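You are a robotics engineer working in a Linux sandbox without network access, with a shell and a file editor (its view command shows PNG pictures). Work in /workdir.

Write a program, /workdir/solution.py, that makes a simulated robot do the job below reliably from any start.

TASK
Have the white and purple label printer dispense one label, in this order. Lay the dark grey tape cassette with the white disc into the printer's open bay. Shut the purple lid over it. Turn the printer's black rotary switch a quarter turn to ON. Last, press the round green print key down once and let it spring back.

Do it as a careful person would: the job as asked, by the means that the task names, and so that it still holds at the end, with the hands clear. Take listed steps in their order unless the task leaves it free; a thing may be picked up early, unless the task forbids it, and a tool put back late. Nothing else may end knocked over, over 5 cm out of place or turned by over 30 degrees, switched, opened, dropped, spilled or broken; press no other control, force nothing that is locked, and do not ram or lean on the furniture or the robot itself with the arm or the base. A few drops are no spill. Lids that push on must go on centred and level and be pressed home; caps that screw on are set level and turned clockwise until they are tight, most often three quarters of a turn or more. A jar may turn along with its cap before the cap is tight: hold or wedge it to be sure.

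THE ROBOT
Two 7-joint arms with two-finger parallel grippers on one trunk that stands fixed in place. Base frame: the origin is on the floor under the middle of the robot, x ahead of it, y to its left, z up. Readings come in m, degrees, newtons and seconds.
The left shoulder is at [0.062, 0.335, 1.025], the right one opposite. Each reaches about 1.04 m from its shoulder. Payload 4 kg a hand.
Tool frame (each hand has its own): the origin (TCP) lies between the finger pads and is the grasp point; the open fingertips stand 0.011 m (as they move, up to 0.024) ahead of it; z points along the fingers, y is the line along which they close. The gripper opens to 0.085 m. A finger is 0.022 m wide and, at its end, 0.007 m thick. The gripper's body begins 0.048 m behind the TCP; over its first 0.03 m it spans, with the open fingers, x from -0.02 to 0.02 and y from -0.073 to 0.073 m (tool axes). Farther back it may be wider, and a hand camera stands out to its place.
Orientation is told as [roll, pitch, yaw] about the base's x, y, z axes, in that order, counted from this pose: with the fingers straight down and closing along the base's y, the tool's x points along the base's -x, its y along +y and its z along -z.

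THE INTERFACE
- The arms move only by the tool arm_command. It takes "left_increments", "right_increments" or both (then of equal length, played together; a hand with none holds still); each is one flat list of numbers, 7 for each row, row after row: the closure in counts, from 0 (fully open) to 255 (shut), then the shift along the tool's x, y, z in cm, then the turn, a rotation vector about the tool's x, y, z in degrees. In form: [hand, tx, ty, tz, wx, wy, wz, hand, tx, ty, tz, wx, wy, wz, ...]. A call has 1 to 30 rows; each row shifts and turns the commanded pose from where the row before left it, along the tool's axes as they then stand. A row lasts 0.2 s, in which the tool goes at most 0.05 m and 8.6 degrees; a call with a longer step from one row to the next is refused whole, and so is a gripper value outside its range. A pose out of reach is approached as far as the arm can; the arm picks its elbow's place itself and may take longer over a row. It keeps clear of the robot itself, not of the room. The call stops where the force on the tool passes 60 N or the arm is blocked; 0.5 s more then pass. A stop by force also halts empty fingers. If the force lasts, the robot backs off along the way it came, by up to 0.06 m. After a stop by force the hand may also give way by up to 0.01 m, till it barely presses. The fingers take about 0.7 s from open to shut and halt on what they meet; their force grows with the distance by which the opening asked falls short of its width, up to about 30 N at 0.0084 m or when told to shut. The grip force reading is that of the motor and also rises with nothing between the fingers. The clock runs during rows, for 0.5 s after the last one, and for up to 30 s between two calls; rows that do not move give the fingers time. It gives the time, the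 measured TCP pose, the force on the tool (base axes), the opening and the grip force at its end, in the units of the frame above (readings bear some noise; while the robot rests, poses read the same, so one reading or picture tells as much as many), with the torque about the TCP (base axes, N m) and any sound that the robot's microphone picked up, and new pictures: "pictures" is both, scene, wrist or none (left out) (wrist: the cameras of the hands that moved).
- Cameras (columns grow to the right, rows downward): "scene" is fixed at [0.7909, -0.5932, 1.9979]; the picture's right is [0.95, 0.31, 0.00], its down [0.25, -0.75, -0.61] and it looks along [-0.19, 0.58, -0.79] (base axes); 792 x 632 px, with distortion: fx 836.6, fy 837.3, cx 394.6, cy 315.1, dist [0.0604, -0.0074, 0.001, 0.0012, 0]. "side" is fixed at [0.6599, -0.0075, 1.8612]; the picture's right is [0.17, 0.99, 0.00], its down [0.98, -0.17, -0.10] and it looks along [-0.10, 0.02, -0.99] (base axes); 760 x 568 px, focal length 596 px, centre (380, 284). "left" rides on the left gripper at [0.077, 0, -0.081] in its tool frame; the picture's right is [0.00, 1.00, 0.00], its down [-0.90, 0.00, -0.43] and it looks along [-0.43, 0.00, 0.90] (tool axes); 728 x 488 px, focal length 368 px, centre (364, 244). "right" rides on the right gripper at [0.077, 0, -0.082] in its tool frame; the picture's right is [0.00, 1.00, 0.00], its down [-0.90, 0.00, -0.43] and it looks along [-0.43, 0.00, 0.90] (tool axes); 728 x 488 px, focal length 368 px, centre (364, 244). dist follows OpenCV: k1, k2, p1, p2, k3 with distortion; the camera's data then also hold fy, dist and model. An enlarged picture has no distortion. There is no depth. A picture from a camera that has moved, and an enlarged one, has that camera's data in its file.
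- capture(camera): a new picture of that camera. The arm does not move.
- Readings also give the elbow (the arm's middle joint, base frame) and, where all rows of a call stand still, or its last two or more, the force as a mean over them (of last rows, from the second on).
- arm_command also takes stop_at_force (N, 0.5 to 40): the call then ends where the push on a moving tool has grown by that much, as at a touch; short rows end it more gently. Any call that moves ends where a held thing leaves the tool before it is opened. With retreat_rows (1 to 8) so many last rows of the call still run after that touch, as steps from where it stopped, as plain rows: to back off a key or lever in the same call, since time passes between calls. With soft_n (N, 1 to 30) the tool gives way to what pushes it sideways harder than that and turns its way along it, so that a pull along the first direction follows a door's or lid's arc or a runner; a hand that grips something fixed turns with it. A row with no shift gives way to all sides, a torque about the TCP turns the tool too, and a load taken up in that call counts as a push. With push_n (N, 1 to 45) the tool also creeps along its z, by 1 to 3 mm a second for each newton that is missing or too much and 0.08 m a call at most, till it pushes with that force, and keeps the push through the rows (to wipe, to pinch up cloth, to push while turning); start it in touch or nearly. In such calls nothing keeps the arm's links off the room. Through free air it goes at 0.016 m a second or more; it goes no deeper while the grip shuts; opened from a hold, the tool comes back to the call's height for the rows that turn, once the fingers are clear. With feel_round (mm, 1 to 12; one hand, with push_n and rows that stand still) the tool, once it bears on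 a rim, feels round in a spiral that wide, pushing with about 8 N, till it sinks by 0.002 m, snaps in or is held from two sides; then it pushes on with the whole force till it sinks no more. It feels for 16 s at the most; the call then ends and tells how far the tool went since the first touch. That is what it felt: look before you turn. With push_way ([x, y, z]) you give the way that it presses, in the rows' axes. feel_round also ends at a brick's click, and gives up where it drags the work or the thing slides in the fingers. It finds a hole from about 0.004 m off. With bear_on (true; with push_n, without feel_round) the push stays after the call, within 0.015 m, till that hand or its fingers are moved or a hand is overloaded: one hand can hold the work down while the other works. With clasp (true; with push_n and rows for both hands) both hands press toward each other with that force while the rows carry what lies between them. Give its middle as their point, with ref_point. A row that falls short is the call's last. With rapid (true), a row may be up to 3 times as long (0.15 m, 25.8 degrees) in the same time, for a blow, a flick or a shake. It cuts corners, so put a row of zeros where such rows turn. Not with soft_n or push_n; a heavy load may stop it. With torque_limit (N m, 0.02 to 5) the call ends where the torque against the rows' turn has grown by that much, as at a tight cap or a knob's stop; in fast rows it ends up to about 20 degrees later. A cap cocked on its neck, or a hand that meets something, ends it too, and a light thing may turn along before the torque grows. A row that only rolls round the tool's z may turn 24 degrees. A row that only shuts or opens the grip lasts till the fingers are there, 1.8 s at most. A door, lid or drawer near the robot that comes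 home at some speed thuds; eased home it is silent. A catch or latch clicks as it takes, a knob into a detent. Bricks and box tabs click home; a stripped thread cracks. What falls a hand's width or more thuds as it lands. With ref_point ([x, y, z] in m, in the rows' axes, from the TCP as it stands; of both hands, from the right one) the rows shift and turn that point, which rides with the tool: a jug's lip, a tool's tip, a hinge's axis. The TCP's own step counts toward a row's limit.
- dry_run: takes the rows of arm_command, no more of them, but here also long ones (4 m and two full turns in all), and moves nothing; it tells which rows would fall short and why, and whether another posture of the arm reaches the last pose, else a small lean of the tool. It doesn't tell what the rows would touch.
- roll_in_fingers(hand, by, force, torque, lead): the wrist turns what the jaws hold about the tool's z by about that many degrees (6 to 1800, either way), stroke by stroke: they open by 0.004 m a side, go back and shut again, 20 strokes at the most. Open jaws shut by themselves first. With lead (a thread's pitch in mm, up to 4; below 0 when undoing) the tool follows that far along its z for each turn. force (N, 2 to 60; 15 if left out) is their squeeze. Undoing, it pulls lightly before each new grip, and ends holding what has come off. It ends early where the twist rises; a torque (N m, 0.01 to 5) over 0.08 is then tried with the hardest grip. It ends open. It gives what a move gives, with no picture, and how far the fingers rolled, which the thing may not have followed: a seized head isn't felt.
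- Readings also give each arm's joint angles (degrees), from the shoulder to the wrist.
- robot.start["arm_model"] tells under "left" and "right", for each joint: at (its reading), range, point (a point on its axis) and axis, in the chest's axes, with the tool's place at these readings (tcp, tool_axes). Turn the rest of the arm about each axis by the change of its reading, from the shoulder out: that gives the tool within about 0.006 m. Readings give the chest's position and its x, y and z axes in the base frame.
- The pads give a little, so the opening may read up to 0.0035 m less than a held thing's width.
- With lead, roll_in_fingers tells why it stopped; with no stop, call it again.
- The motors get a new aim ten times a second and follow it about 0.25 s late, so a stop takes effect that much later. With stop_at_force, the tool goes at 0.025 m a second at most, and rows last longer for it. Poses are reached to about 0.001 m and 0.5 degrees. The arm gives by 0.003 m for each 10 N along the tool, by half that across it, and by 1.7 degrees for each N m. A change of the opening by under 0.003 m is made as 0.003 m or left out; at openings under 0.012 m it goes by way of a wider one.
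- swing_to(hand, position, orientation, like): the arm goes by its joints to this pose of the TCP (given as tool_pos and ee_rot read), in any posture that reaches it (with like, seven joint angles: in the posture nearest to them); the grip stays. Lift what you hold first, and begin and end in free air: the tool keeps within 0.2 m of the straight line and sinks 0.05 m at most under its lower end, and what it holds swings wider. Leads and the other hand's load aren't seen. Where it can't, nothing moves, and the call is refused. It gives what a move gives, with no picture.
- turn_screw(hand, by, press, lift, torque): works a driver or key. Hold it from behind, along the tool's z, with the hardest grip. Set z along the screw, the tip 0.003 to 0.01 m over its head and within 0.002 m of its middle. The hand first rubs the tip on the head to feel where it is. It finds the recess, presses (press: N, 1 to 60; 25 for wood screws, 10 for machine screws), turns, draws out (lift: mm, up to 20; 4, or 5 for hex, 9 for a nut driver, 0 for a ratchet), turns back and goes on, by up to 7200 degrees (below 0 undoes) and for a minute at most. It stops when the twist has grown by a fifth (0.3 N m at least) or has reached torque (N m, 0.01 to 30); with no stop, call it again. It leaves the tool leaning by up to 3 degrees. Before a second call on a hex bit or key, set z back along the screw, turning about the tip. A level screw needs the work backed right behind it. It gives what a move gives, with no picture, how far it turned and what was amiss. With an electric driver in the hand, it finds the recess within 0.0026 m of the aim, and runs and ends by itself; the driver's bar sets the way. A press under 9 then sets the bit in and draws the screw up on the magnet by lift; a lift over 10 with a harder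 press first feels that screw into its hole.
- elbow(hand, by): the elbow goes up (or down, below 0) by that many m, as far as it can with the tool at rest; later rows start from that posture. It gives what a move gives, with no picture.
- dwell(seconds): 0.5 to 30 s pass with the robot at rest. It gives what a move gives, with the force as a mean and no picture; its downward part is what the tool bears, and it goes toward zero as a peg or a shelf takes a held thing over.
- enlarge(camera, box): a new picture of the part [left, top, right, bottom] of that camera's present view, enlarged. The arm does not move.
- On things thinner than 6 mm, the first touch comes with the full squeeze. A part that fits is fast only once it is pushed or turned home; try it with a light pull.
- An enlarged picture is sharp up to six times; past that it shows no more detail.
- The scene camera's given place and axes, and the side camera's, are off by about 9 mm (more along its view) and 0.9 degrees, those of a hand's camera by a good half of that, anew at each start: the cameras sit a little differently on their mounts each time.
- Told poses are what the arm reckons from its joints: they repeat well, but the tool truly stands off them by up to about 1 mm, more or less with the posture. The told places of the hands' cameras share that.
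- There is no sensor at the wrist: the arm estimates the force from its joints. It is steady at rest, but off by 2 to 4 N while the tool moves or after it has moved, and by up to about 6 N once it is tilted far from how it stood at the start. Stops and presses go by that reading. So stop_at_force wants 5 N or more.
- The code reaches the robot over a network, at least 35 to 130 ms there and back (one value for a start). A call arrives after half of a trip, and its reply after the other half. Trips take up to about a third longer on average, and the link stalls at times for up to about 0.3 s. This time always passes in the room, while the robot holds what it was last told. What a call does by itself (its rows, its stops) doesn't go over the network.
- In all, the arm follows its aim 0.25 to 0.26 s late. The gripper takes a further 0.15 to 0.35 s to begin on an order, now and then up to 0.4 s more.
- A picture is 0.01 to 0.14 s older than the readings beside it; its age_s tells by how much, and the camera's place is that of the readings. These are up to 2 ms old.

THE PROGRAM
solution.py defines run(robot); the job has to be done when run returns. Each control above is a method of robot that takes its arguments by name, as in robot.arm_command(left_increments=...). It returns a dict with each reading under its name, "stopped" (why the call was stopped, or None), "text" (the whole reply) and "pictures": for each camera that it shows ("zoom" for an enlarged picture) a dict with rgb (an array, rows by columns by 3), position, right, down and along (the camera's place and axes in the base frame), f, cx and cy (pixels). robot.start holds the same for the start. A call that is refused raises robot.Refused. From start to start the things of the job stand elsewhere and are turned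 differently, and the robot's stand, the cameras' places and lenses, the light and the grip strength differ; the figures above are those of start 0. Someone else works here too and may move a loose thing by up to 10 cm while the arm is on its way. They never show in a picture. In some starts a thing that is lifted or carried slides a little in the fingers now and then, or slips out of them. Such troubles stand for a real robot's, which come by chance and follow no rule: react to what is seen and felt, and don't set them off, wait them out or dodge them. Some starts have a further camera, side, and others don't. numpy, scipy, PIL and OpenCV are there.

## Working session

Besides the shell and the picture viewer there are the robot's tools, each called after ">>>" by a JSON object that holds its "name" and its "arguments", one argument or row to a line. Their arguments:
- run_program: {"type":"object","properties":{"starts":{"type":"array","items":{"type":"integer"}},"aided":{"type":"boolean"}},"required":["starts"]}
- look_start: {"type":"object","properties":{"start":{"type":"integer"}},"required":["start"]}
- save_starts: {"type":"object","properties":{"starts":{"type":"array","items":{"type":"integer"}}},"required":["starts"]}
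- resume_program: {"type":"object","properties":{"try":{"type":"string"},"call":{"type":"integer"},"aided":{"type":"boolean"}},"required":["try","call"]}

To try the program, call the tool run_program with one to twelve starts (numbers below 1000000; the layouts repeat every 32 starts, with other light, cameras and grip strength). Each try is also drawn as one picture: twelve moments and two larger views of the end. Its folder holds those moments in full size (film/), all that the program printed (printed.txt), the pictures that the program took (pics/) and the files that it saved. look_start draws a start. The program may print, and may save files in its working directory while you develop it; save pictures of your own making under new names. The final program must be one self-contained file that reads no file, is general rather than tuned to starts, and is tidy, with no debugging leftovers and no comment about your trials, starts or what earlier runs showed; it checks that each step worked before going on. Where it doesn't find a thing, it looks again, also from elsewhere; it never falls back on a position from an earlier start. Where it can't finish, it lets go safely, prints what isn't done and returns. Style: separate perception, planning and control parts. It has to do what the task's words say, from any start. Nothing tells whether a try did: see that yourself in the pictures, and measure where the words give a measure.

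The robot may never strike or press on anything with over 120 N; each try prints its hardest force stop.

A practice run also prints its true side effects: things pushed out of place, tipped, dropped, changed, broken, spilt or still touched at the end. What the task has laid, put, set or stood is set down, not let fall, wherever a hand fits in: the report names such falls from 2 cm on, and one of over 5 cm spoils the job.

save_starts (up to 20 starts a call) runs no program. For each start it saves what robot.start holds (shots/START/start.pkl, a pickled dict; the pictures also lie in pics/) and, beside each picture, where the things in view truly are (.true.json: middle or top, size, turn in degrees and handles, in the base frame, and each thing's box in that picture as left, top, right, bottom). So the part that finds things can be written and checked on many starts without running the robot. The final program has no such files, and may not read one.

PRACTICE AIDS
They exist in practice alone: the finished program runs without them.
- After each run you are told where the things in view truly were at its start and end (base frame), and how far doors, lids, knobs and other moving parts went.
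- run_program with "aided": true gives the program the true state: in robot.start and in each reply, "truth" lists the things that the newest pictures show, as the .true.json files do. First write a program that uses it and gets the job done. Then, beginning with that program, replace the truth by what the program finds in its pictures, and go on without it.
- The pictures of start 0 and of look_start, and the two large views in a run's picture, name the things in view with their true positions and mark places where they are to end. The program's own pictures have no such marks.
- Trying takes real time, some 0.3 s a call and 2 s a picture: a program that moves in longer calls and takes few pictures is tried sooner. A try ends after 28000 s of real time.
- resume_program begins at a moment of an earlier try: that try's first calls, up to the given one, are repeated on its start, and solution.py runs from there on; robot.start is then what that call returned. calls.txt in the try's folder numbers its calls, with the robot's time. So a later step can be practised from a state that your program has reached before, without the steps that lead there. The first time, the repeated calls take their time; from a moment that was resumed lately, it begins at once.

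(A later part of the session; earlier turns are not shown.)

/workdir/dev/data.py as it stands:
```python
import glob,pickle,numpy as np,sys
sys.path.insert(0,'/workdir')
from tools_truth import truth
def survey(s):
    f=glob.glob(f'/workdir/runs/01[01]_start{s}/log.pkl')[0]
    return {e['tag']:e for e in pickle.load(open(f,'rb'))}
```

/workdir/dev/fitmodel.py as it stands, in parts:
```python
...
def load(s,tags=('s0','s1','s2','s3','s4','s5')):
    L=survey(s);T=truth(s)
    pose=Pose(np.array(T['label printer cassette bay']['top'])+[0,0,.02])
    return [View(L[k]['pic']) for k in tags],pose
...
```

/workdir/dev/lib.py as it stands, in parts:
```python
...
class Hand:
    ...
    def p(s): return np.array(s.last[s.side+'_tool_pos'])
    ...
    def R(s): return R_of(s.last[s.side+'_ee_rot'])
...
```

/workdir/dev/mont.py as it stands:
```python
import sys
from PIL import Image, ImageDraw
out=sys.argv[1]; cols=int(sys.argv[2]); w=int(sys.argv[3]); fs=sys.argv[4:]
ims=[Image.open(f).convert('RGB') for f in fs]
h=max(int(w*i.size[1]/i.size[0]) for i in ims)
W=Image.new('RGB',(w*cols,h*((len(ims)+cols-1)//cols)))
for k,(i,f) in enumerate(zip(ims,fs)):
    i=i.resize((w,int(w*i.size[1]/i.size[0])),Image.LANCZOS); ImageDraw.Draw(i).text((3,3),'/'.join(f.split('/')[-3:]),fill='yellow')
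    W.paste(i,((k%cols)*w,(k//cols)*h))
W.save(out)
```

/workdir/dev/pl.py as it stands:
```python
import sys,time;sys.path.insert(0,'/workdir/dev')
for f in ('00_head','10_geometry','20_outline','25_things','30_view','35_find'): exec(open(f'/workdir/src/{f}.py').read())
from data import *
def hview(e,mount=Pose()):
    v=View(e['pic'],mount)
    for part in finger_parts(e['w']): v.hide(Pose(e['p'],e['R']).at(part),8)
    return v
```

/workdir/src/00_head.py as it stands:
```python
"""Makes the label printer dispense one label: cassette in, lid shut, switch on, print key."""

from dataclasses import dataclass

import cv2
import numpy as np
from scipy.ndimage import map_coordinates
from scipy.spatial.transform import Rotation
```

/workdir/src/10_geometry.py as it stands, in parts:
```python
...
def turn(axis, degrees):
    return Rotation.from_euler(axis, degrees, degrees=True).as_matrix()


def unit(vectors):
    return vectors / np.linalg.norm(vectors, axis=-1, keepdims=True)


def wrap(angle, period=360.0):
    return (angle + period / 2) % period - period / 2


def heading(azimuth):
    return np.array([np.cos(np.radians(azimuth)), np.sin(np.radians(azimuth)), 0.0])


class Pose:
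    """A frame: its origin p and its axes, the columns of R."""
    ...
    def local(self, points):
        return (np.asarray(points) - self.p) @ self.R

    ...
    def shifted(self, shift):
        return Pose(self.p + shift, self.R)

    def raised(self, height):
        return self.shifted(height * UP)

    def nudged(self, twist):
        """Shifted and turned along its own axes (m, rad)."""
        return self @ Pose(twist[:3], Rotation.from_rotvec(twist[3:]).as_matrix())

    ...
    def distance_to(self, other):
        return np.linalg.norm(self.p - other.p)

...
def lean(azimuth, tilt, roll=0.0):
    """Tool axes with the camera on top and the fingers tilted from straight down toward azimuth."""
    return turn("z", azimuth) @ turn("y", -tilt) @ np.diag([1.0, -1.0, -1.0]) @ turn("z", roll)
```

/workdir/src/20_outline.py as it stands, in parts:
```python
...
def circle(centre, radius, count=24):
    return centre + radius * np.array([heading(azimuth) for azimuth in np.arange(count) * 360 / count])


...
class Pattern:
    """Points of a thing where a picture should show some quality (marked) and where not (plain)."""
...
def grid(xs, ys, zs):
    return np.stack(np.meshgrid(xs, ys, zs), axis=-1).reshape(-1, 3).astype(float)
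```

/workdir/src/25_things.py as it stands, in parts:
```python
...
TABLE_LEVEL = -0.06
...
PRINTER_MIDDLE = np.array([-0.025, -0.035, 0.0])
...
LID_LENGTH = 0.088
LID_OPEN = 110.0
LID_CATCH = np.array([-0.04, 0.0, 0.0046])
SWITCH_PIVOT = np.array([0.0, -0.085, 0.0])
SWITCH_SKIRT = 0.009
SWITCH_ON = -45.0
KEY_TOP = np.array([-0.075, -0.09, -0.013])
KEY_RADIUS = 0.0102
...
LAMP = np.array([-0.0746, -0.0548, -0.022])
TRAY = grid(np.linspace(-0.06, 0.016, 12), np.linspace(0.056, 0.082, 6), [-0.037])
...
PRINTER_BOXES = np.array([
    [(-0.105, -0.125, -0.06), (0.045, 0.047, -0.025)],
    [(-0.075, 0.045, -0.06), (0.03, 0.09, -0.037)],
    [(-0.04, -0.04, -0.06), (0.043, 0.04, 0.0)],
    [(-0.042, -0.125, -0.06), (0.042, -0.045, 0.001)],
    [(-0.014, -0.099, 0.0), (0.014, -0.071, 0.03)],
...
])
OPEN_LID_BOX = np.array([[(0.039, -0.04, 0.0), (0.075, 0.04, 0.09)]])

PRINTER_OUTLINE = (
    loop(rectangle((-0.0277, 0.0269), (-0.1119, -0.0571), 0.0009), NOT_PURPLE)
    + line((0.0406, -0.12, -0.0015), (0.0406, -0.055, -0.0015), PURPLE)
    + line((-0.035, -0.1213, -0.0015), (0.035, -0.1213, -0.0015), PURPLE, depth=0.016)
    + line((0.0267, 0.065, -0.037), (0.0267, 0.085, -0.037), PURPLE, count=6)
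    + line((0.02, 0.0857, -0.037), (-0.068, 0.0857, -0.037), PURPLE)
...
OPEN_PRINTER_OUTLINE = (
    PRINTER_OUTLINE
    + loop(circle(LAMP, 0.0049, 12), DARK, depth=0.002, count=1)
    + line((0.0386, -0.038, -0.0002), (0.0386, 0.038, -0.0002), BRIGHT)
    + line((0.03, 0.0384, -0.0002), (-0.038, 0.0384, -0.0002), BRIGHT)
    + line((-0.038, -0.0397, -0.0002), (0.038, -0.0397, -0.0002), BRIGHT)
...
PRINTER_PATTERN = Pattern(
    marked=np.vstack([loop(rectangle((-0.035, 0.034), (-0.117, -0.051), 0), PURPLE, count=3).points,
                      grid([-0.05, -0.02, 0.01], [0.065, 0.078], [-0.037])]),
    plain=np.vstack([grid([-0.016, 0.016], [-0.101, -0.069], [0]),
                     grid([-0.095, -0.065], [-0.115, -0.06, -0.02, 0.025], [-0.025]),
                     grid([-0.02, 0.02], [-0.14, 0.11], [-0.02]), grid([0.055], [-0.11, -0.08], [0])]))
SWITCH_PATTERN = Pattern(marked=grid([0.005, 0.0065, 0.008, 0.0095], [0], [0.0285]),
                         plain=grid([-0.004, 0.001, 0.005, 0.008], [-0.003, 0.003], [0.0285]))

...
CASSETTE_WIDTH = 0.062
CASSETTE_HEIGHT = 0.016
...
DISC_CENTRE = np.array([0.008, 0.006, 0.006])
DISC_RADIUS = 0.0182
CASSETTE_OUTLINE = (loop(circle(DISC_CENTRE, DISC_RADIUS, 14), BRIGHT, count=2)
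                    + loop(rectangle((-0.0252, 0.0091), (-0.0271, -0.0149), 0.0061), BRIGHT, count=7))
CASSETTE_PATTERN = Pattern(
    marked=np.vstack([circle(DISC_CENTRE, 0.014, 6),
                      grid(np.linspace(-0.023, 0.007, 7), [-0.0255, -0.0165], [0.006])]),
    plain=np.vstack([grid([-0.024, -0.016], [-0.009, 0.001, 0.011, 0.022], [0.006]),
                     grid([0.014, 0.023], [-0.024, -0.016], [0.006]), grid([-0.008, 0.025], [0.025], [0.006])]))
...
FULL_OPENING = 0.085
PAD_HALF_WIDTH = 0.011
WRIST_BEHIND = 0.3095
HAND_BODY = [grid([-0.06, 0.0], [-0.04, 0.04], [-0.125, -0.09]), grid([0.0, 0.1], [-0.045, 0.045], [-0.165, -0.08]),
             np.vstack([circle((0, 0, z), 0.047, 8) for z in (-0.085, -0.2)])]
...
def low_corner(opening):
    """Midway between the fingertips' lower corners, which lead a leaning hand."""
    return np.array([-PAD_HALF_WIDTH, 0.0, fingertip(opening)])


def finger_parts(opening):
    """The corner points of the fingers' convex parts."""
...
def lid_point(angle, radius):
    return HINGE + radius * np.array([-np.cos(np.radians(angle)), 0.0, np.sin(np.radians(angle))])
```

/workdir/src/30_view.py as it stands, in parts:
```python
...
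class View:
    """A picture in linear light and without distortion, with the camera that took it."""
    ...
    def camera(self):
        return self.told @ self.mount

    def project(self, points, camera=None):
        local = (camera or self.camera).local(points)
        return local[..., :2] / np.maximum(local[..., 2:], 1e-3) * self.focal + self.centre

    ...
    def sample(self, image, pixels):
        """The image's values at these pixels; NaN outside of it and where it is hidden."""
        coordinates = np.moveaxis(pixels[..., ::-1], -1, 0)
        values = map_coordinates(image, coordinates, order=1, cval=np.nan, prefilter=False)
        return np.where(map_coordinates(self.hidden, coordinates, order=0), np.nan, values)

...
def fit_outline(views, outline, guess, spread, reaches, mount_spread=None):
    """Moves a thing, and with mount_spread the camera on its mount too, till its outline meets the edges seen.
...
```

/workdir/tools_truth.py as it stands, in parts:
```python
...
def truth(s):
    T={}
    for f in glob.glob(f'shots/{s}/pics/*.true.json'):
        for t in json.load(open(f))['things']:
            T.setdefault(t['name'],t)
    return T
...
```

View /workdir/v/m.png

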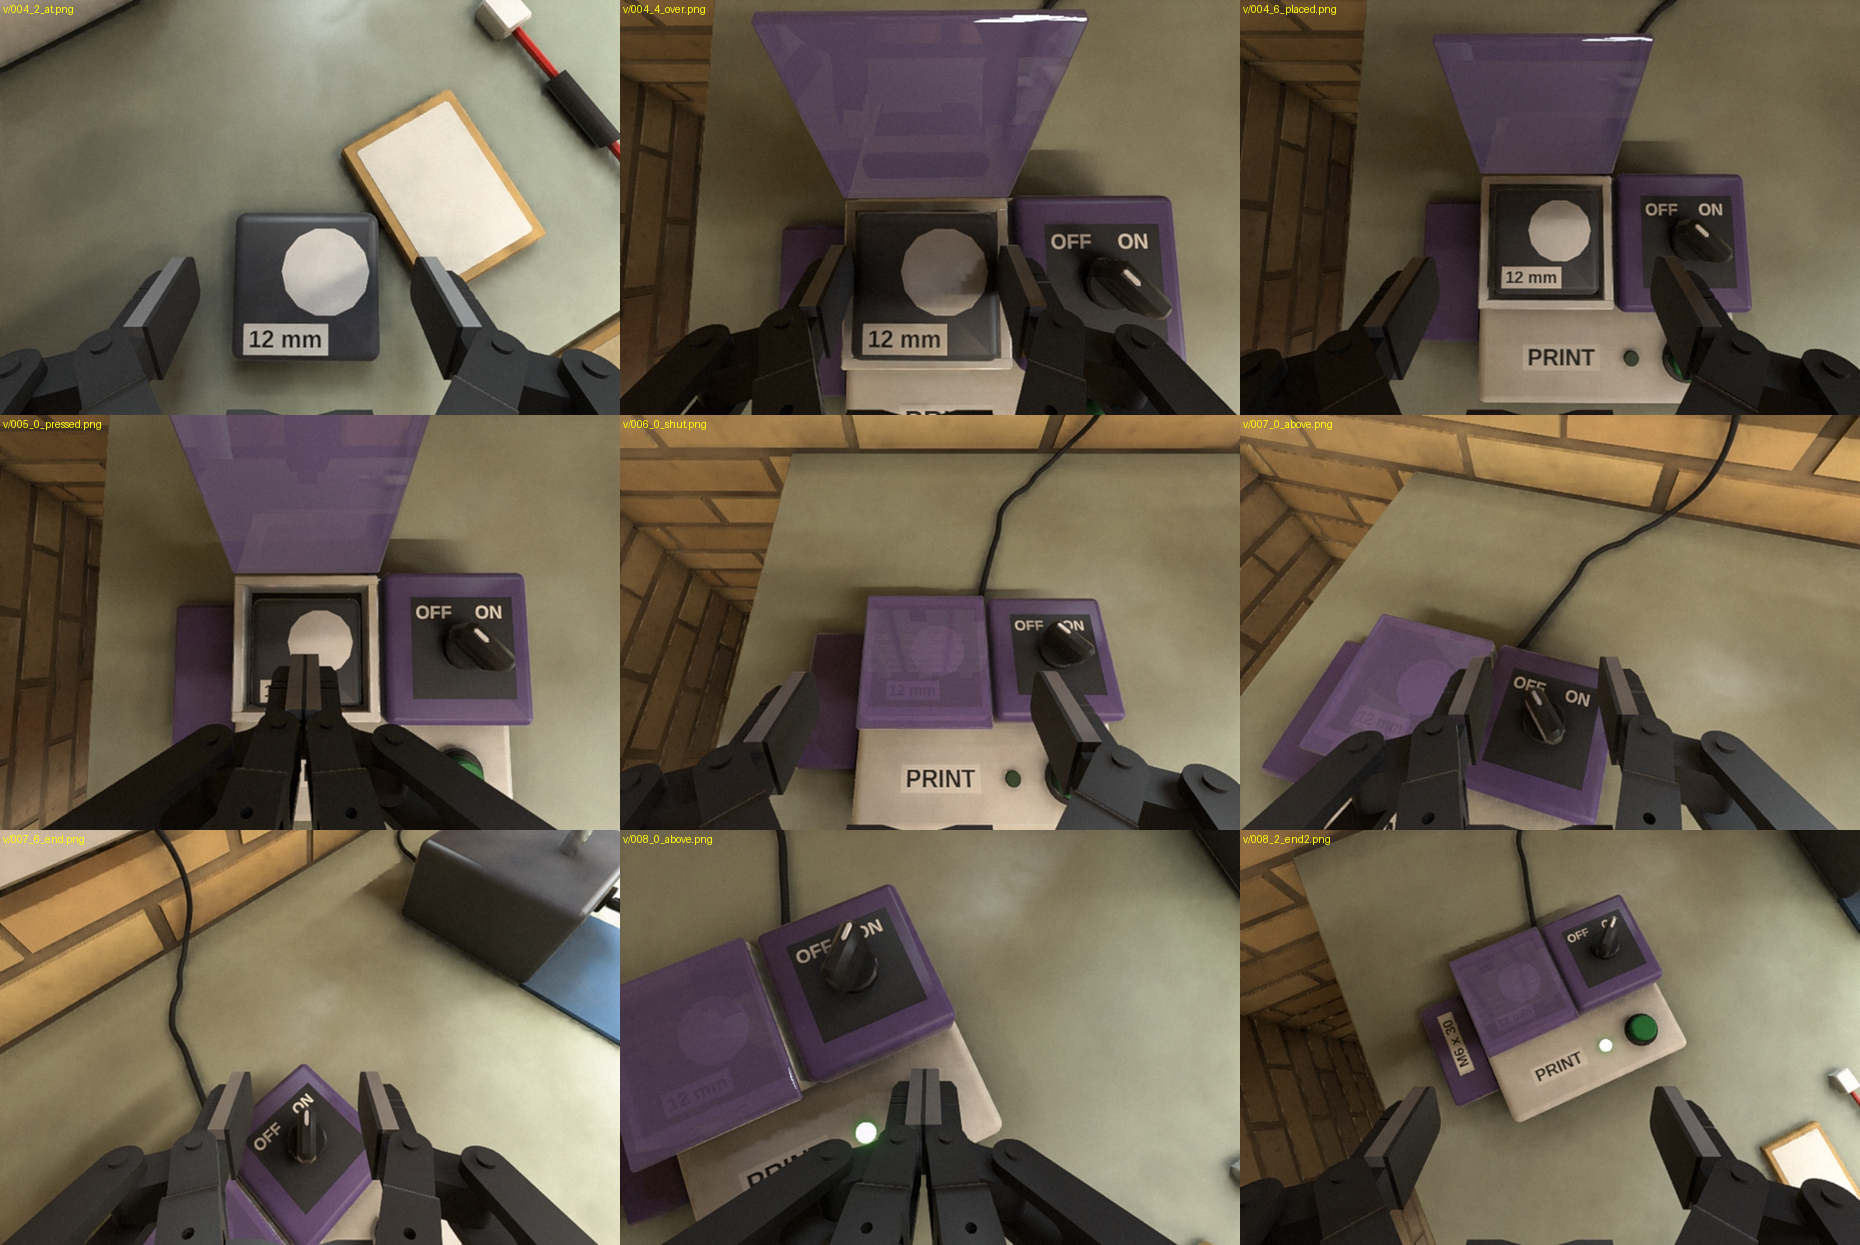

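```bash
cd /workdir && cat > src/35_find.py <<'E'
def pattern_scores(view, quality, pattern, origins, turns):
    """How well the pattern fits (1 at best) for each origin and turn; quality is an image from 0 to 1."""
    def mean(points):
        placed = origins[:, None, None] + np.einsum("tij,nj->tni", turns, points)
        return np.nan_to_num(view.sample(quality, view.project(placed)) - 0.5).mean(axis=-1)

    return mean(pattern.marked) - mean(pattern.plain)


def best_placement(view, quality, pattern, anchor, pixel, depths, turns):
    """The best score and pose of a thing whose anchor point is seen at this pixel."""
    origins = view.camera.p + np.outer(depths, view.ray(pixel))
    scores = pattern_scores(view, quality, Pattern(pattern.marked - anchor, pattern.plain - anchor), origins, turns)
    i, k = np.unravel_index(np.argmax(scores), scores.shape)
    return scores[i, k], Pose(origins[i] - turns[k] @ anchor, turns[k])


def round_spots(view, image, levels, least_fill):
    """Centre and long diameter of each oval that stands out of the image at one of these levels."""
    spots = []
    for level in levels:
        mask = ((image > level) & (view.hidden == 0)).astype(np.uint8)
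        for contour in cv2.findContours(mask, cv2.RETR_LIST, cv2.CHAIN_APPROX_NONE)[0]:
            hull = cv2.convexHull(contour)
            if not 16 <= len(contour) <= 600 or len(hull) < 5:
                continue
            centre, axes, _ = cv2.fitEllipse(hull if len(contour) > 60 else contour)
            fill = -cv2.contourArea(contour, oriented=True) / (np.pi / 4 * axes[0] * axes[1] + 1)
            known = any(np.hypot(*(spot - centre)) < 0.2 * size < 0.25 * max(axes) for spot, size in spots)
            if least_fill < fill < 1.1 and min(axes) > 0.45 * max(axes) and not known:
                spots.append((np.array(centre), max(axes) + 1))
    return spots


LEVEL_TURNS = turn("z", np.arange(0, 360, 4)[:, None])
SLOPES = [np.eye(3)] + [turn("z", way) @ turn("y", slope) @ turn("z", -way)
                        for slope in (22, 42) for way in range(0, 360, 45)]


def track_printer(views, guess, outline, height_spread=0.0, mount_spread=None):
    """Fits the printer's outline near a guess: the purple edges first, as they can't be mistaken."""
    spread = [0.02, 0.02, height_spread, 0, 0, 0.1]
    scale = views[0].focal[0] / views[0].camera.distance_to(guess)
    reaches = np.maximum(scale * np.array([0.012, 0.006, 0.003]), 2.5)
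    rough = fit_outline(views, outline[outline.shade >= PURPLE], guess, spread, reaches, mount_spread)
    fit = fit_outline(views, outline, rough.pose, spread, (4, 2.5), mount_spread)
    return fit if fit.share > 0.6 and fit.count >= 45 else None


def find_printer(view, outline):
    """Seeks the printer in the whole picture, starting from its green key."""
    candidates = [best_placement(view, view.purpleness, PRINTER_PATTERN, KEY_TOP, pixel,
                                 2 * KEY_RADIUS * view.focal[0] / size * np.geomspace(0.75, 1.5, 25), LEVEL_TURNS)
                  for pixel, size in round_spots(view, view.greenness, (0.5, 0.8), 0.7)]
    for score, pose in sorted(candidates, key=lambda candidate: -candidate[0])[:3]:
        fit = score > 0.35 and track_printer([view], pose, outline, height_spread=0.05)
        if fit:
            return fit.pose
    return None


def track_cassette(view, guess):
    """Fits the cassette's disc and label near a guess."""
    scale = view.focal[0] / view.camera.distance_to(guess)
    reaches = np.maximum(scale * np.array([0.005, 0.002, 0.001, 0.0]), 2.5)
    fit = fit_outline([view], CASSETTE_OUTLINE, guess, [0.01, 0.01, 0.01, 0.15, 0.15, 0.1], reaches)
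    return fit.pose if fit.share > 0.85 and fit.count >= 38 else None


def find_cassette(view, printer):
    """Seeks the cassette, level or aslant, between the table and the printer's top, starting from its disc."""
    candidates = []
    for pixel, size in round_spots(view, view.grey, np.geomspace(0.04, 0.8, 8), 0.88):
        depths = 2 * DISC_RADIUS * view.focal[0] / size * np.geomspace(0.9, 1.35, 8)
        heights = printer.local(view.camera.p + np.outer(depths, view.ray(pixel)))[:, 2]
        depths = depths[(heights > TABLE_LEVEL - 0.05 * depths) & (heights < 0.06)]
        if not len(depths):
            continue
        white = view.grey[tuple(np.clip(pixel[::-1].astype(int), 0, np.array(view.grey.shape) - 1))]
        whiteness = np.clip(view.grey / (0.35 * white + 1e-3) - 0.6, 0, 1)
        for slope in SLOPES:
            score, pose = best_placement(view, whiteness, CASSETTE_PATTERN, DISC_CENTRE, pixel, depths,
                                         slope @ LEVEL_TURNS)
            candidates.append((score - 0.002 * pose.slope, pose))
            if score < 0.45 and pose.slope == 0:
                break
    for score, pose in sorted(candidates, key=lambda candidate: -candidate[0])[:6]:
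        pose = score > 0.6 and track_cassette(view, pose)
        if pose:
            return pose
    return None


def lid_covers_bay(view, printer):
    return np.nan_to_num(view.sample(view.purpleness, view.project(printer.at(SHUT_LID)))).mean()


def switch_bearing(view, printer):
    """Where the white mark on the switch points, in the printer's frame, or None."""
    bearings = np.arange(-60.0, 61.0)
    ring = view.sample(view.grey, view.project(printer.at(SWITCH_PIVOT + circle((0, 0, SWITCH_TOP), 0.007, 60))))
    whiteness = np.clip(view.grey / np.nanmax(ring, initial=0.02), 0, 1)
    scores = pattern_scores(view, whiteness, SWITCH_PATTERN, printer.at([SWITCH_PIVOT]),
                            printer.R @ turn("z", bearings[:, None]))[0]
    return bearings[np.argmax(scores)], scores.max()


def lamp_lit(view, printer):
    lamp, deck = (np.mean(view.sample(view.grey, view.project(printer.at(points))))
                  for points in (circle(LAMP, 0.002, 4), circle(LAMP, 0.011, 8)))
    return lamp / deck


def label_out(view, printer):
    """Whether something pale lies on the purple tray."""
    purpleness, grey = (view.sample(image, view.project(printer.at(TRAY))) for image in (view.purpleness, view.grey))
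    bare = np.median(grey[purpleness > 0.5]) if np.any(purpleness > 0.5) else np.inf
    return np.mean((purpleness < 0.3) & (grey > 3 * bare))


E
python3 - <<'E'
s=open('/workdir/src/25_things.py').read()
s=s.replace("SWITCH_SKIRT = 0.009\n","SWITCH_SKIRT = 0.009\nSWITCH_TOP = 0.0285\n").replace("[0], [0.0285])","[0], [SWITCH_TOP])").replace("0.003], [0.0285])","0.003], [SWITCH_TOP])")
s=s.replace("SWITCH_PIVOT =","SHUT_LID = grid(np.linspace(-0.041, 0.03, 6), np.linspace(-0.034, 0.034, 6), [LID_CATCH[2]])\nSWITCH_PIVOT =",1)
open('/workdir/src/25_things.py','w').write(s)
E
cat > dev/t2.py <<'E'
from pl import *
t0=time.time();st={}
M=pickle.load(open('dev/mounts1.pkl','rb'))
for s in range(20):
    T=truth(s);bay=np.array(T['label printer cassette bay']['top'])+[0,0,.02];c=T['tape cassette']
    d=pickle.load(open(f'shots/{s}/start.pkl','rb'));L=survey(s)
    m=M[s];mount=Pose(m[0],m[1]);P=Pose(m[2],m[3])
    V={k:View(p) for k,p in d['pictures'].items()};V.update({k:hview(L[k],mount) for k in L})
    row=''
    for k,v in V.items():
        q=find_cassette(v,P)
        if q is not None: row+=f" {k}:{np.linalg.norm(q.p-c['centre'])*1e3:.0f}"
    v=V['s0'];row+=' | '+' '.join(f"{lid_covers_bay(v,P):.2f} {switch_bearing(v,P)[0]:.0f}/{switch_bearing(v,P)[1]:.2f} {lamp_lit(v,P):.2f} {label_out(v,P):.2f};" for v in (V['s0'],V['s5']))
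    print(s,row)
print(time.time()-t0)
m=M[1];mount=Pose(m[0],m[1]);P=Pose(m[2],m[3])
W={'held':.062,'over':.062,'down':.062,'lid0':0,'pressed':0,'above':.045,'end':.045}
for r in ('004','005','006','007','008'):
    for i,e in enumerate(pickle.load(open(f'runs/{r}_start1/log.pkl','rb'))):
        w=W.get(e[0],.085)
        if r=='008':w=0 if i==0 else .085
        if r=='007' and 0<i<6:continue
        v=hview(dict(pic=e[3],p=e[1],R=Rotation.from_euler('xyz',e[2],degrees=True).as_matrix()@np.diag([-1,1,-1]),w=w),mount)
        f=track_printer([v],P,OPEN_PRINTER_OUTLINE if r<'006' else PRINTER_OUTLINE);q=find_cassette(v,P)
        Q=f.pose if f else P
        print(r,e[0],f and (((f.pose.p-P.p)*1e3).round(1),round(f.pose.yaw,1),round(f.share,2),f.count),q and ((P.local(q.p)*1e3).round(1),round(q.yaw,1),round(q.slope,1)),f"{lid_covers_bay(v,Q):.2f} {switch_bearing(v,Q)[0]:.0f}/{switch_bearing(v,Q)[1]:.2f} {lamp_lit(v,Q):.2f} {label_out(v,Q):.2f}")
E
python3 dev/t2.py
```

```text
0  scene:44 right:8 left:6 side:12 c0:1 c1:2 | 0.00 44/0.91 0.10 0.00; 0.00 47/0.95 0.11 0.00;
1  scene:29 right:15 side:9 c0:1 c1:1 | 0.00 47/0.79 0.08 0.00; 0.00 48/0.94 0.09 0.00;
2  scene:16 left:27 side:24 over:2 s5:1 c0:1 c1:1 | 0.00 45/0.92 0.08 0.00; 0.00 47/0.94 0.09 0.00;
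3  scene:15 left:7 side:8 over:1 c0:1 c1:1 | 0.00 45/0.87 0.08 0.00; 0.01 47/0.97 0.10 0.00;
4  scene:11 right:10 left:15 side:12 over:2 s5:1 c0:2 c1:2 | 0.00 45/0.89 0.09 0.00; 0.01 45/0.97 0.10 0.00;
5  scene:11 right:36 left:34 side:29 over:4 s0:2 s1:2 s2:3 s4:3 s5:2 c0:2 c1:2 | 0.00 46/0.82 0.09 0.00; 0.00 49/0.94 0.09 0.00;
6  scene:60 right:11 left:8 side:13 over:1 c0:1 c1:1 | 0.00 45/0.79 0.08 0.00; 0.00 48/0.93 0.10 0.00;
7  scene:34 right:12 left:10 side:20 over:2 c0:2 c1:2 | 0.00 45/0.92 0.07 0.00; 0.00 43/0.97 0.09 0.00;
8  scene:24 left:4 side:20 over:2 s5:2 c0:1 c1:2 | 0.00 45/0.94 0.09 0.00; 0.00 49/0.94 0.12 0.00;
9  scene:38 right:12 left:3 side:21 over:2 c0:1 c1:0 | 0.00 47/0.89 0.10 0.00; 0.00 46/0.94 0.09 0.00;
10  scene:28 right:6 left:12 side:37 over:1 c0:1 c1:1 | 0.00 47/0.80 0.09 0.00; 0.00 47/0.95 0.08 0.00;
11  scene:21 right:2 side:16 over:1 c0:1 c1:1 | 0.00 45/0.83 0.09 0.00; 0.00 45/0.95 0.09 0.00;
12  scene:27 left:9 side:25 over:1 s5:2 c0:1 c1:1 | 0.00 44/0.89 0.08 0.00; 0.00 47/0.95 0.10 0.00;
13  scene:33 left:5 side:6 over:2 c0:2 c1:2 | 0.00 43/0.84 0.08 0.00; 0.00 49/0.93 0.10 0.00;
14  scene:61 right:8 left:13 side:10 over:2 c0:1 c1:1 | 0.00 46/0.83 0.10 0.00; 0.00 44/0.95 0.10 0.00;
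15  scene:9 side:33 over:1 s0:1 s1:1 s2:2 s4:1 s5:1 c0:1 c1:2 | 0.00 43/0.83 0.07 0.00; 0.00 47/0.96 0.10 0.00;
16  scene:22 right:13 left:8 side:8 over:3 c0:2 c1:3 | 0.00 45/0.80 0.09 0.00; 0.00 50/0.96 0.09 0.00;
17  scene:26 left:5 side:12 over:2 c0:1 c1:1 | 0.00 46/0.91 0.07 0.00; 0.00 47/0.95 0.10 0.00;
18  scene:25 left:9 side:13 over:1 s0:2 s2:2 s5:1 c0:1 c1:1 | 0.00 46/0.85 0.09 0.00; 0.00 48/0.96 0.09 0.00;
19  scene:29 right:9 left:6 side:11 over:2 c0:1 c1:1 | 0.00 46/0.90 0.10 0.00; 0.00 47/0.94 0.09 0.00;
10.071013689041138
004 high (array([-2.6, -2. ,  0. ]), np.float64(-0.2), np.float64(0.96), np.int64(119)) (array([-264.3, -106.4,  -53.1]), np.float64(-120.5), np.float64(2.1)) 0.00 -60/0.00 0.07 0.10
004 pre None (array([-264.8, -106.6,  -53.3]), np.float64(-120.3), np.float64(2.7)) 0.00 -60/0.00 nan 0.00
004 at None (array([-264.5, -106.5,  -53. ]), np.float64(-120.4), np.float64(0.8)) 0.00 -60/0.00 nan 0.00
004 held None (array([-262.8, -106.1,  -23.2]), np.float64(-120.5), np.float64(1.0)) 0.00 -60/0.00 nan 0.00
004 over (array([0.9, 1.8, 0. ]), np.float64(0.0), np.float64(0.65), np.int64(60)) None 0.00 48/0.90 nan 0.00
004 down (array([1., 2., 0.]), np.float64(-0.1), np.float64(0.84), np.int64(81)) (array([ 0.8,  0.7, -2.4]), np.float64(-90.3), np.float64(0.8)) 0.00 46/0.92 nan 0.00
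004 placed (array([0.6, 0.9, 0. ]), np.float64(-0.0), np.float64(0.98), np.int64(150)) (array([ 0.4,  0.3, -2.6]), np.float64(-90.3), np.float64(0.3)) 0.00 48/0.90 0.12 0.00
004 lid0 None None 0.00 -60/0.00 nan 0.00
005 pressed (array([2.4, 0. , 0. ]), np.float64(-0.5), np.float64(0.75), np.int64(105)) None 0.00 47/0.95 nan 0.00
006 shut (array([2.5, 0.2, 0. ]), np.float64(-0.5), np.float64(0.96), np.int64(81)) None 1.00 48/0.90 0.10 0.00
007 above (array([ 2.7, -0.5,  0. ]), np.float64(-0.2), np.float64(0.99), np.int64(70)) None 0.47 49/0.91 nan 0.00
007 end (array([ 3.3, -2.5,  0. ]), np.float64(-1.0), np.float64(1.0), np.int64(59)) None 0.03 -44/0.94 nan 0.00
008 above (array([ 1.6, -2. ,  0. ]), np.float64(-1.0), np.float64(0.99), np.int64(84)) None 0.89 -45/0.92 nan 0.00
008 end (array([ 2. , -1.4,  0. ]), np.float64(-1.0), np.float64(0.95), np.int64(145)) None 1.00 -45/0.95 3.29 0.18
008 end2 (array([ 2. , -1.4,  0. ]), np.float64(-1.0), np.float64(0.96), np.int64(146)) None 1.00 -45/0.94 3.21 0.18
```

```bash
cd /workdir && cat > src/50_plan.py <<'E'
# ------------------------------------------------------------------ planning

WORK_REACH = 0.705
FULL_REACH = 0.718
LEAST_REACH = 0.29
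ROOM = 0.004
GRIP_DEPTH = 0.0075
SWITCH_OPENING = 0.045


class Failure(Exception):
    """A step can't be done."""


@lru_cache
def hand_points(opening):
    """Points all over the hand, in the tool frame."""
    return np.vstack([np.linspace(a, b, 8) for part in finger_parts(opening) + HAND_BODY
                      for a, b in combinations(part, 2)])


def clearance(points, printer, boxes):
    """How near the points come to the table, or to these boxes in the printer's frame."""
    local = printer.local(points)
    gaps = np.maximum(boxes[:, 0, None] - local, local - boxes[:, 1, None]).clip(min=0)
    return min(np.sqrt(np.sum(gaps ** 2, axis=-1).min()), local[:, 2].min() - TABLE_LEVEL)


def between(start, end, share):
    rotation = Rotation.from_matrix(start.R.T @ end.R).as_rotvec()
    return start.nudged(share * np.concatenate([start.local(end.p), rotation]))


def reaching(point, axes, opening=0.0):
    """The pose with these axes that has the fingertips' low corner on the point."""
    return Pose(point - axes @ low_corner(opening), axes)


def hover(pose):
    return pose.nudged([0, 0, -0.02, 0, 0, 0]).raised(0.04)


@dataclass
class Grasp:
    pose: Pose
    opening: float
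    fits_bay: bool


class Planner:
    """Chooses poses that the arm reaches and that keep the hand off the printer.

    The hand leans no more than it must: the stretched arm then keeps its elbow in.
    """

    def __init__(self, shoulder):
        self.shoulder = shoulder

    def stretch(self, pose):
        return np.linalg.norm(pose.at((0, 0, -WRIST_BEHIND)) - self.shoulder)

    def reaches(self, pose, reach=WORK_REACH):
        wrist = pose.at((0, 0, -WRIST_BEHIND))
        return LEAST_REACH < self.stretch(pose) < reach and -0.55 < wrist[1] / self.shoulder[1] < 1

    def azimuth(self, point):
        """A way to lean toward the point that suits the arm."""
        ahead = point - self.shoulder
        return 0.7 * np.degrees(np.arctan2(ahead[1], ahead[0]))

    def least_tilt(self, poses_at, tilts, reach=WORK_REACH):
        return next((tilt for tilt in tilts if all(self.reaches(pose, reach) for pose in poses_at(tilt))), None)

    def viewpoint(self, target, azimuth, tilt, roll=0.0, distance=0.14):
        """A pose that points the fingers at the target, as near to the one asked as the arm gets."""
        for change in sorted(range(-20, 80), key=abs):
            axes = lean(azimuth - 0.2 * max(change - 30, 0), tilt + 0.5 * change, roll)
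            pose = Pose(target - (distance + 0.002 * max(change, 0)) * axes[:, 2], axes)
            if self.reaches(pose):
                return pose
        return None

    def route(self, start, goal, points, printer, boxes):
        """A way from start to goal, arched as high as it takes to keep the points clear."""
        def gap(pose):
            return clearance(pose.at(points), printer, boxes)

        def arched(share, height):
            pose = between(start, goal, share).raised(height * min(1, 6 * share, 6 * (1 - share)))
            beyond = max(self.stretch(pose) - FULL_REACH, 0)
            return pose.shifted(beyond * unit(self.shoulder - pose.at((0, 0, -WRIST_BEHIND))))

        room = 0.8 * min(0.02, gap(start), gap(goal))
        for height in np.arange(0, 0.19, 0.03):
            way = [arched(share, height) for share in np.linspace(0, 1, 13)[1:]]
            if all(gap(pose) >= room for pose in way):
                break
        return way

    def grasp(self, cassette, printer):
        """A grip on two sides of the cassette: one that can lay it into the bay, if there is such a one."""
        def gripping(frame, tilt, slide=0.0):
            point = np.array([slide, 0, CASSETTE_HEIGHT / 2 - GRIP_DEPTH])
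            return frame @ reaching(point, lean(0, tilt), CASSETTE_WIDTH)

        options = []
        for side, skew, tilt in product(range(0, 360, 90), (0, -15, 15), range(10, 66, 3)):
            frame = cassette @ Pose(R=turn("z", side + skew))
            if not self.reaches(gripping(frame, tilt)):
                continue
            fits_bay = skew == 0 and tilt >= 25 and self.reaches(gripping(printer.raised(0.015), tilt, 0.005))
            awkwardness = 0.3 * abs(wrap(frame.yaw + 5)) + tilt + 2 * abs(skew) + 100 * (not fits_bay)
            options += [(awkwardness + 1000 * abs(slide) + 1000 * (FULL_OPENING - opening),
                         Grasp(gripping(frame, tilt, slide), opening, fits_bay))
                        for slide, opening in product((0, -0.007, 0.007), (FULL_OPENING, 0.0745))
                        if skew == 0 or opening == FULL_OPENING]
        for _, grasp in sorted(options, key=lambda option: option[0]):
            if all(clearance(between(grasp.pose, hover(grasp.pose), share).at(hand_points(grasp.opening)), printer,
                             OPEN_PRINTER_BOXES) > ROOM for share in (0, 0.3, 0.6, 1)):
                return grasp
        raise Failure("there is no room for the fingers round the cassette")

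    def lid_sweep(self, printer):
        """The shut fingers' way over the open lid's edge and down with it."""
        def touching(axes, angle, radius=LID_LENGTH):
            if angle > np.degrees(np.arccos(np.hypot(*axes[:2, 2]))):
                return printer @ Pose(lid_point(angle, radius) - axes @ (-PAD_HALF_WIDTH, 0, 0.012), axes)
            return printer @ reaching(lid_point(angle + 1.5, radius - 0.012), axes)

        def sweep(tilt):
            axes = lean(-max(tilt - 46, 0) * 2.5, tilt)
            return ([touching(axes, 80, 0.125), touching(axes, LID_OPEN, 0.105), touching(axes, LID_OPEN + 2, 0.091)]
                    + [touching(axes, angle) for angle in (*range(105, 29, -5), *range(28, 7, -2))])

        tilt = self.least_tilt(sweep, range(46, 64), 0.712)
        if tilt is None:
            raise Failure("the lid is out of reach")
        return sweep(tilt)

    def switch_stroke(self, printer, bearing):
        """Poses that take the switch's bar, as nearly in line as the arm allows, and turn it toward ON."""
        def gripping(azimuth, tilt):
            point = SWITCH_PIVOT + 0.0004 * (tilt - 45) * heading(azimuth) + (SWITCH_SKIRT + 0.002) * UP
            return printer @ reaching(point, lean(azimuth, tilt), 0.012)

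        for first in np.arange(min(bearing, 20), bearing - 50, -2):
            last = first - 35 if first > 0 else SWITCH_ON - 2
            tilt = self.least_tilt(lambda tilt: [gripping(first, tilt), gripping(last, tilt)], range(35, 59))
            if tilt is not None:
                return [gripping(azimuth, tilt) for azimuth in np.linspace(first, last, 10)]
        raise Failure("the switch is out of reach")

    def pressing(self, point):
        """The pose in which the shut fingertips touch the point."""
        azimuth = self.azimuth(point)
        tilt = self.least_tilt(lambda tilt: [reaching(point + 0.02 * UP, lean(azimuth, tilt))], range(30, 60))
        if tilt is None:
            raise Failure("the printer is out of reach")
        return reaching(point, lean(azimuth, tilt))


E
python3 - <<'E'
s=open('/workdir/src/25_things.py').read()
s=s.replace("OPEN_LID_BOX = np.array([[(0.039, -0.04, 0.0), (0.075, 0.04, 0.09)]])","OPEN_PRINTER_BOXES = np.vstack([PRINTER_BOXES, [[(0.039, -0.04, 0.0), (0.075, 0.04, 0.09)]]])")
open('/workdir/src/25_things.py','w').write(s)
s=open('/workdir/src/00_head.py').read()
s=s.replace("from dataclasses import dataclass\n","from dataclasses import dataclass\nfrom functools import lru_cache\nfrom itertools import combinations, product\n")
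open('/workdir/src/00_head.py','w').write(s)
s=open('/workdir/dev/pl.py').read()
s=s.replace("'35_find')","'35_find','50_plan')")
open('/workdir/dev/pl.py','w').write(s)
E
cat > dev/t4.py <<'E'
from pl import *
PL=Planner(np.array([0.06,0.33,1.025]))
def desc(p): 
    z=p.R[:,2];return f"az{np.degrees(np.arctan2(z[1],z[0])):.0f} t{np.degrees(np.arccos(-z[2])):.0f} r{PL.stretch(p):.3f}"
for s in range(20):
    T=truth(s);bay=np.array(T['label printer cassette bay']['top'])+[0,0,.02];c=T['tape cassette']
    P=Pose(bay);C=Pose(c['centre'],turn('z',c['yaw']));t0=time.time()
    try:
        g=PL.grasp(C,P);r=f"{desc(g.pose)} {g.opening} {g.fits_bay} slide {np.linalg.norm((g.pose.at(low_corner(.062))-C.p)[:2])*1e3:.0f} clr {clearance(g.pose.at(hand_points(g.opening)),P,OPEN_PRINTER_BOXES)*1e3:.0f}"
    except Failure as e:r=str(e)
    print(s,bay[:2],P.local(C.p)[:2].round(3),c['yaw'],r,f'{time.time()-t0:.2f}s')
for x in(.83,.88):
  for y in(.01,.06,.11):
    P=Pose((x,y,.94))
    a=PL.switch_stroke(P,45);z=a[-1].R[:,2];b=PL.switch_stroke(P,np.degrees(np.arctan2(z[1],z[0])))
    print(x,y,'lid',desc(PL.lid_sweep(P)[1]),'| sw',desc(a[0]),desc(a[-1]),'|',desc(b[0]),desc(b[-1]),'| cas',desc(PL.pressing(P.p)),'key',desc(PL.pressing(P.at(KEY_TOP))))
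    print('    ',[desc(v) if v else None for v in [PL.viewpoint(P.at(PRINTER_MIDDLE),*k) for k in [(0,40,0),(-10,45,40),(10,62,0),(-15,25,0)]]])
E
python3 dev/t4.py
```

```text
0 [0.83 0.11] [-0.328  0.087] -89.0 az1 t28 r0.363 0.085 True slide 0 clr 15 0.04s
1 [0.83 0.06] [-0.265 -0.106] -120.0 az-30 t34 r0.478 0.085 True slide 0 clr 15 0.03s
2 [0.88 0.06] [-0.163  0.052] -14.0 az-14 t40 r0.506 0.085 True slide 0 clr 14 0.02s
3 [0.83 0.06] [-0.254  0.041] -174.0 az6 t34 r0.446 0.085 True slide 0 clr 15 0.03s
4 [0.83 0.06] [-0.181 -0.04 ] 155.0 az-25 t34 r0.512 0.085 True slide 0 clr 15 0.03s
5 [0.88 0.11] [-0.069 -0.184] -52.0 there is no room for the fingers round the cassette 0.12s
6 [0.83 0.06] [-0.32  -0.004] 24.0 az24 t34 r0.473 0.085 True slide 0 clr 15 0.04s
7 [0.83 0.01] [-0.262 -0.084] 39.0 az-51 t37 r0.485 0.085 True slide 0 clr 14 0.03s
8 [0.83 0.06] [-0.187  0.053] -100.0 az-10 t34 r0.473 0.085 True slide 0 clr 15 0.03s
9 [0.83 0.01] [-0.318  0.081] -119.0 az-29 t37 r0.349 0.085 True slide 0 clr 14 0.04s
10 [0.83 0.06] [-0.287  0.042] 13.0 az13 t34 r0.435 0.085 True slide 0 clr 15 0.04s
11 [0.88 0.06] [-0.257 -0.104] -23.0 az-23 t40 r0.494 0.085 True slide 0 clr 14 0.03s
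12 [0.83 0.06] [-0.163  0.074] 92.0 az2 t34 r0.498 0.085 True slide 0 clr 15 0.03s
13 [0.83 0.06] [-0.215  0.028] 163.0 az-17 t34 r0.455 0.085 True slide 0 clr 15 0.04s
14 [0.83 0.11] [-0.285 -0.006] 102.0 az12 t28 r0.457 0.085 True slide 0 clr 15 0.04s
15 [0.83 0.11] [-0.05  -0.176] -76.0 there is no room for the fingers round the cassette 0.18s
16 [0.83 0.01] [-0.291  0.003] 0.0 az0 t37 r0.450 0.085 True slide 0 clr 14 0.04s
17 [0.83 0.06] [-0.287  0.006] 126.0 az36 t34 r0.521 0.085 True slide 0 clr 15 0.04s
18 [0.83 0.11] [-0.161 -0.049] -169.0 az11 t28 r0.576 0.085 True slide 0 clr 15 0.03s
19 [0.83 0.11] [-0.279 -0.093] 155.0 az-25 t28 r0.467 0.085 True slide 0 clr 15 0.04s
0.83 0.01 lid az-10 t50 r0.710 | sw az14 t56 r0.705 az-21 t56 r0.618 | az-21 t40 r0.690 az-47 t40 r0.703 | cas az-16 t32 r0.698 key az-21 t30 r0.681
     ['az0 t40 r0.633', 'az-10 t45 r0.575', 'az10 t62 r0.567', 'az-15 t26 r0.705']
0.83 0.06 lid az-5 t48 r0.707 | sw az20 t53 r0.703 az-15 t53 r0.612 | az-15 t36 r0.691 az-47 t36 r0.705 | cas az-14 t30 r0.692 key az-19 t30 r0.657
     ['az0 t40 r0.607', 'az-10 t45 r0.551', 'az10 t62 r0.530', 'az-15 t25 r0.696']
0.83 0.11 lid az0 t46 r0.706 | sw az20 t43 r0.702 az-15 t43 r0.635 | az-15 t35 r0.675 az-47 t35 r0.696 | cas az-11 t30 r0.677 key az-17 t30 r0.636
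     ['az0 t40 r0.583', 'az-10 t45 r0.530', 'az10 t62 r0.496', 'az-15 t25 r0.679']Traceback (most recent call last):
  File "/workdir/dev/t4.py", line 16, in <module>
    print(x,y,'lid',desc(PL.lid_sweep(P)[1]),'| sw',desc(a[0]),desc(a[-1]),'|',desc(b[0]),desc(b[-1]),'| cas',desc(PL.pressing(P.p)),'key',desc(PL.pressing(P.at(KEY_TOP))))
                         ~~~~~~~~~~~~^^^
  File "<string>", line 137, in lid_sweep
pl.Failure: the lid is out of reach
```

```bash
cd /workdir && cat > dev/t5.py <<'E'
from pl import *
from PIL import Image
PL=Planner(np.array([0.06,0.33,1.025]))
for s in (5,15):
    T=truth(s);bay=np.array(T['label printer cassette bay']['top'])+[0,0,.02];c=T['tape cassette']
    P=Pose(bay);C=Pose(c['centre'],turn('z',c['yaw']))
    for side in range(0,360,90):
      for tilt in (20,28,34,40,50):
        F=C@Pose(R=turn('z',side))
        g=F@reaching(np.array([0,0,.0005]),lean(0,tilt),.062)
        if PL.stretch(g)>.73: continue
        print(s,round(F.yaw),tilt,f'{PL.stretch(g):.3f}',[[round(clearance((F@reaching(np.array([sl,0,.0005]),lean(0,tilt),.062)).at(hand_points(o)),P,OPEN_PRINTER_BOXES)*1e3) for sl in(-.014,-.007,0,.007,.014)] for o in(.085,.0745,.069)])
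    L=survey(s)
    for k in('over','c1'):Image.fromarray(L[k]['pic']['rgb']).save(f'v/{s}_{k}.png')
E
python3 dev/t5.py; python3 dev/mont.py v/m.png 2 728 v/5_over.png v/5_c1.png v/15_over.png v/15_c1.png
```

```text
5 -52 34 0.711 [[0, 0, 0, 0, 0], [0, 0, 0, 0, 0], [0, 0, 0, 0, 0]]
5 -52 40 0.683 [[0, 0, 0, 0, 0], [0, 0, 0, 0, 0], [0, 0, 0, 0, 0]]
5 -52 50 0.642 [[0, 0, 0, 0, 0], [0, 0, 0, 0, 0], [0, 0, 0, 0, 0]]
15 -76 34 0.729 [[0, 0, 0, 0, 2], [0, 0, 0, 0, 4], [0, 0, 0, 0, 4]]
15 -76 40 0.711 [[0, 0, 0, 0, 0], [0, 0, 0, 0, 0], [0, 0, 0, 0, 0]]
15 -76 50 0.685 [[0, 0, 0, 0, 0], [0, 0, 0, 0, 0], [0, 0, 0, 0, 0]]
15 14 34 0.718 [[0, 0, 0, 0, 0], [3, 2, 0, 0, 0], [5, 4, 2, 0, 0]]
15 14 40 0.698 [[0, 0, 0, 0, 0], [4, 2, 1, 0, 0], [6, 4, 3, 1, 0]]
15 14 50 0.669 [[1, 0, 0, 0, 0], [4, 2, 1, 0, 0], [6, 4, 1, 0, 0]]
```

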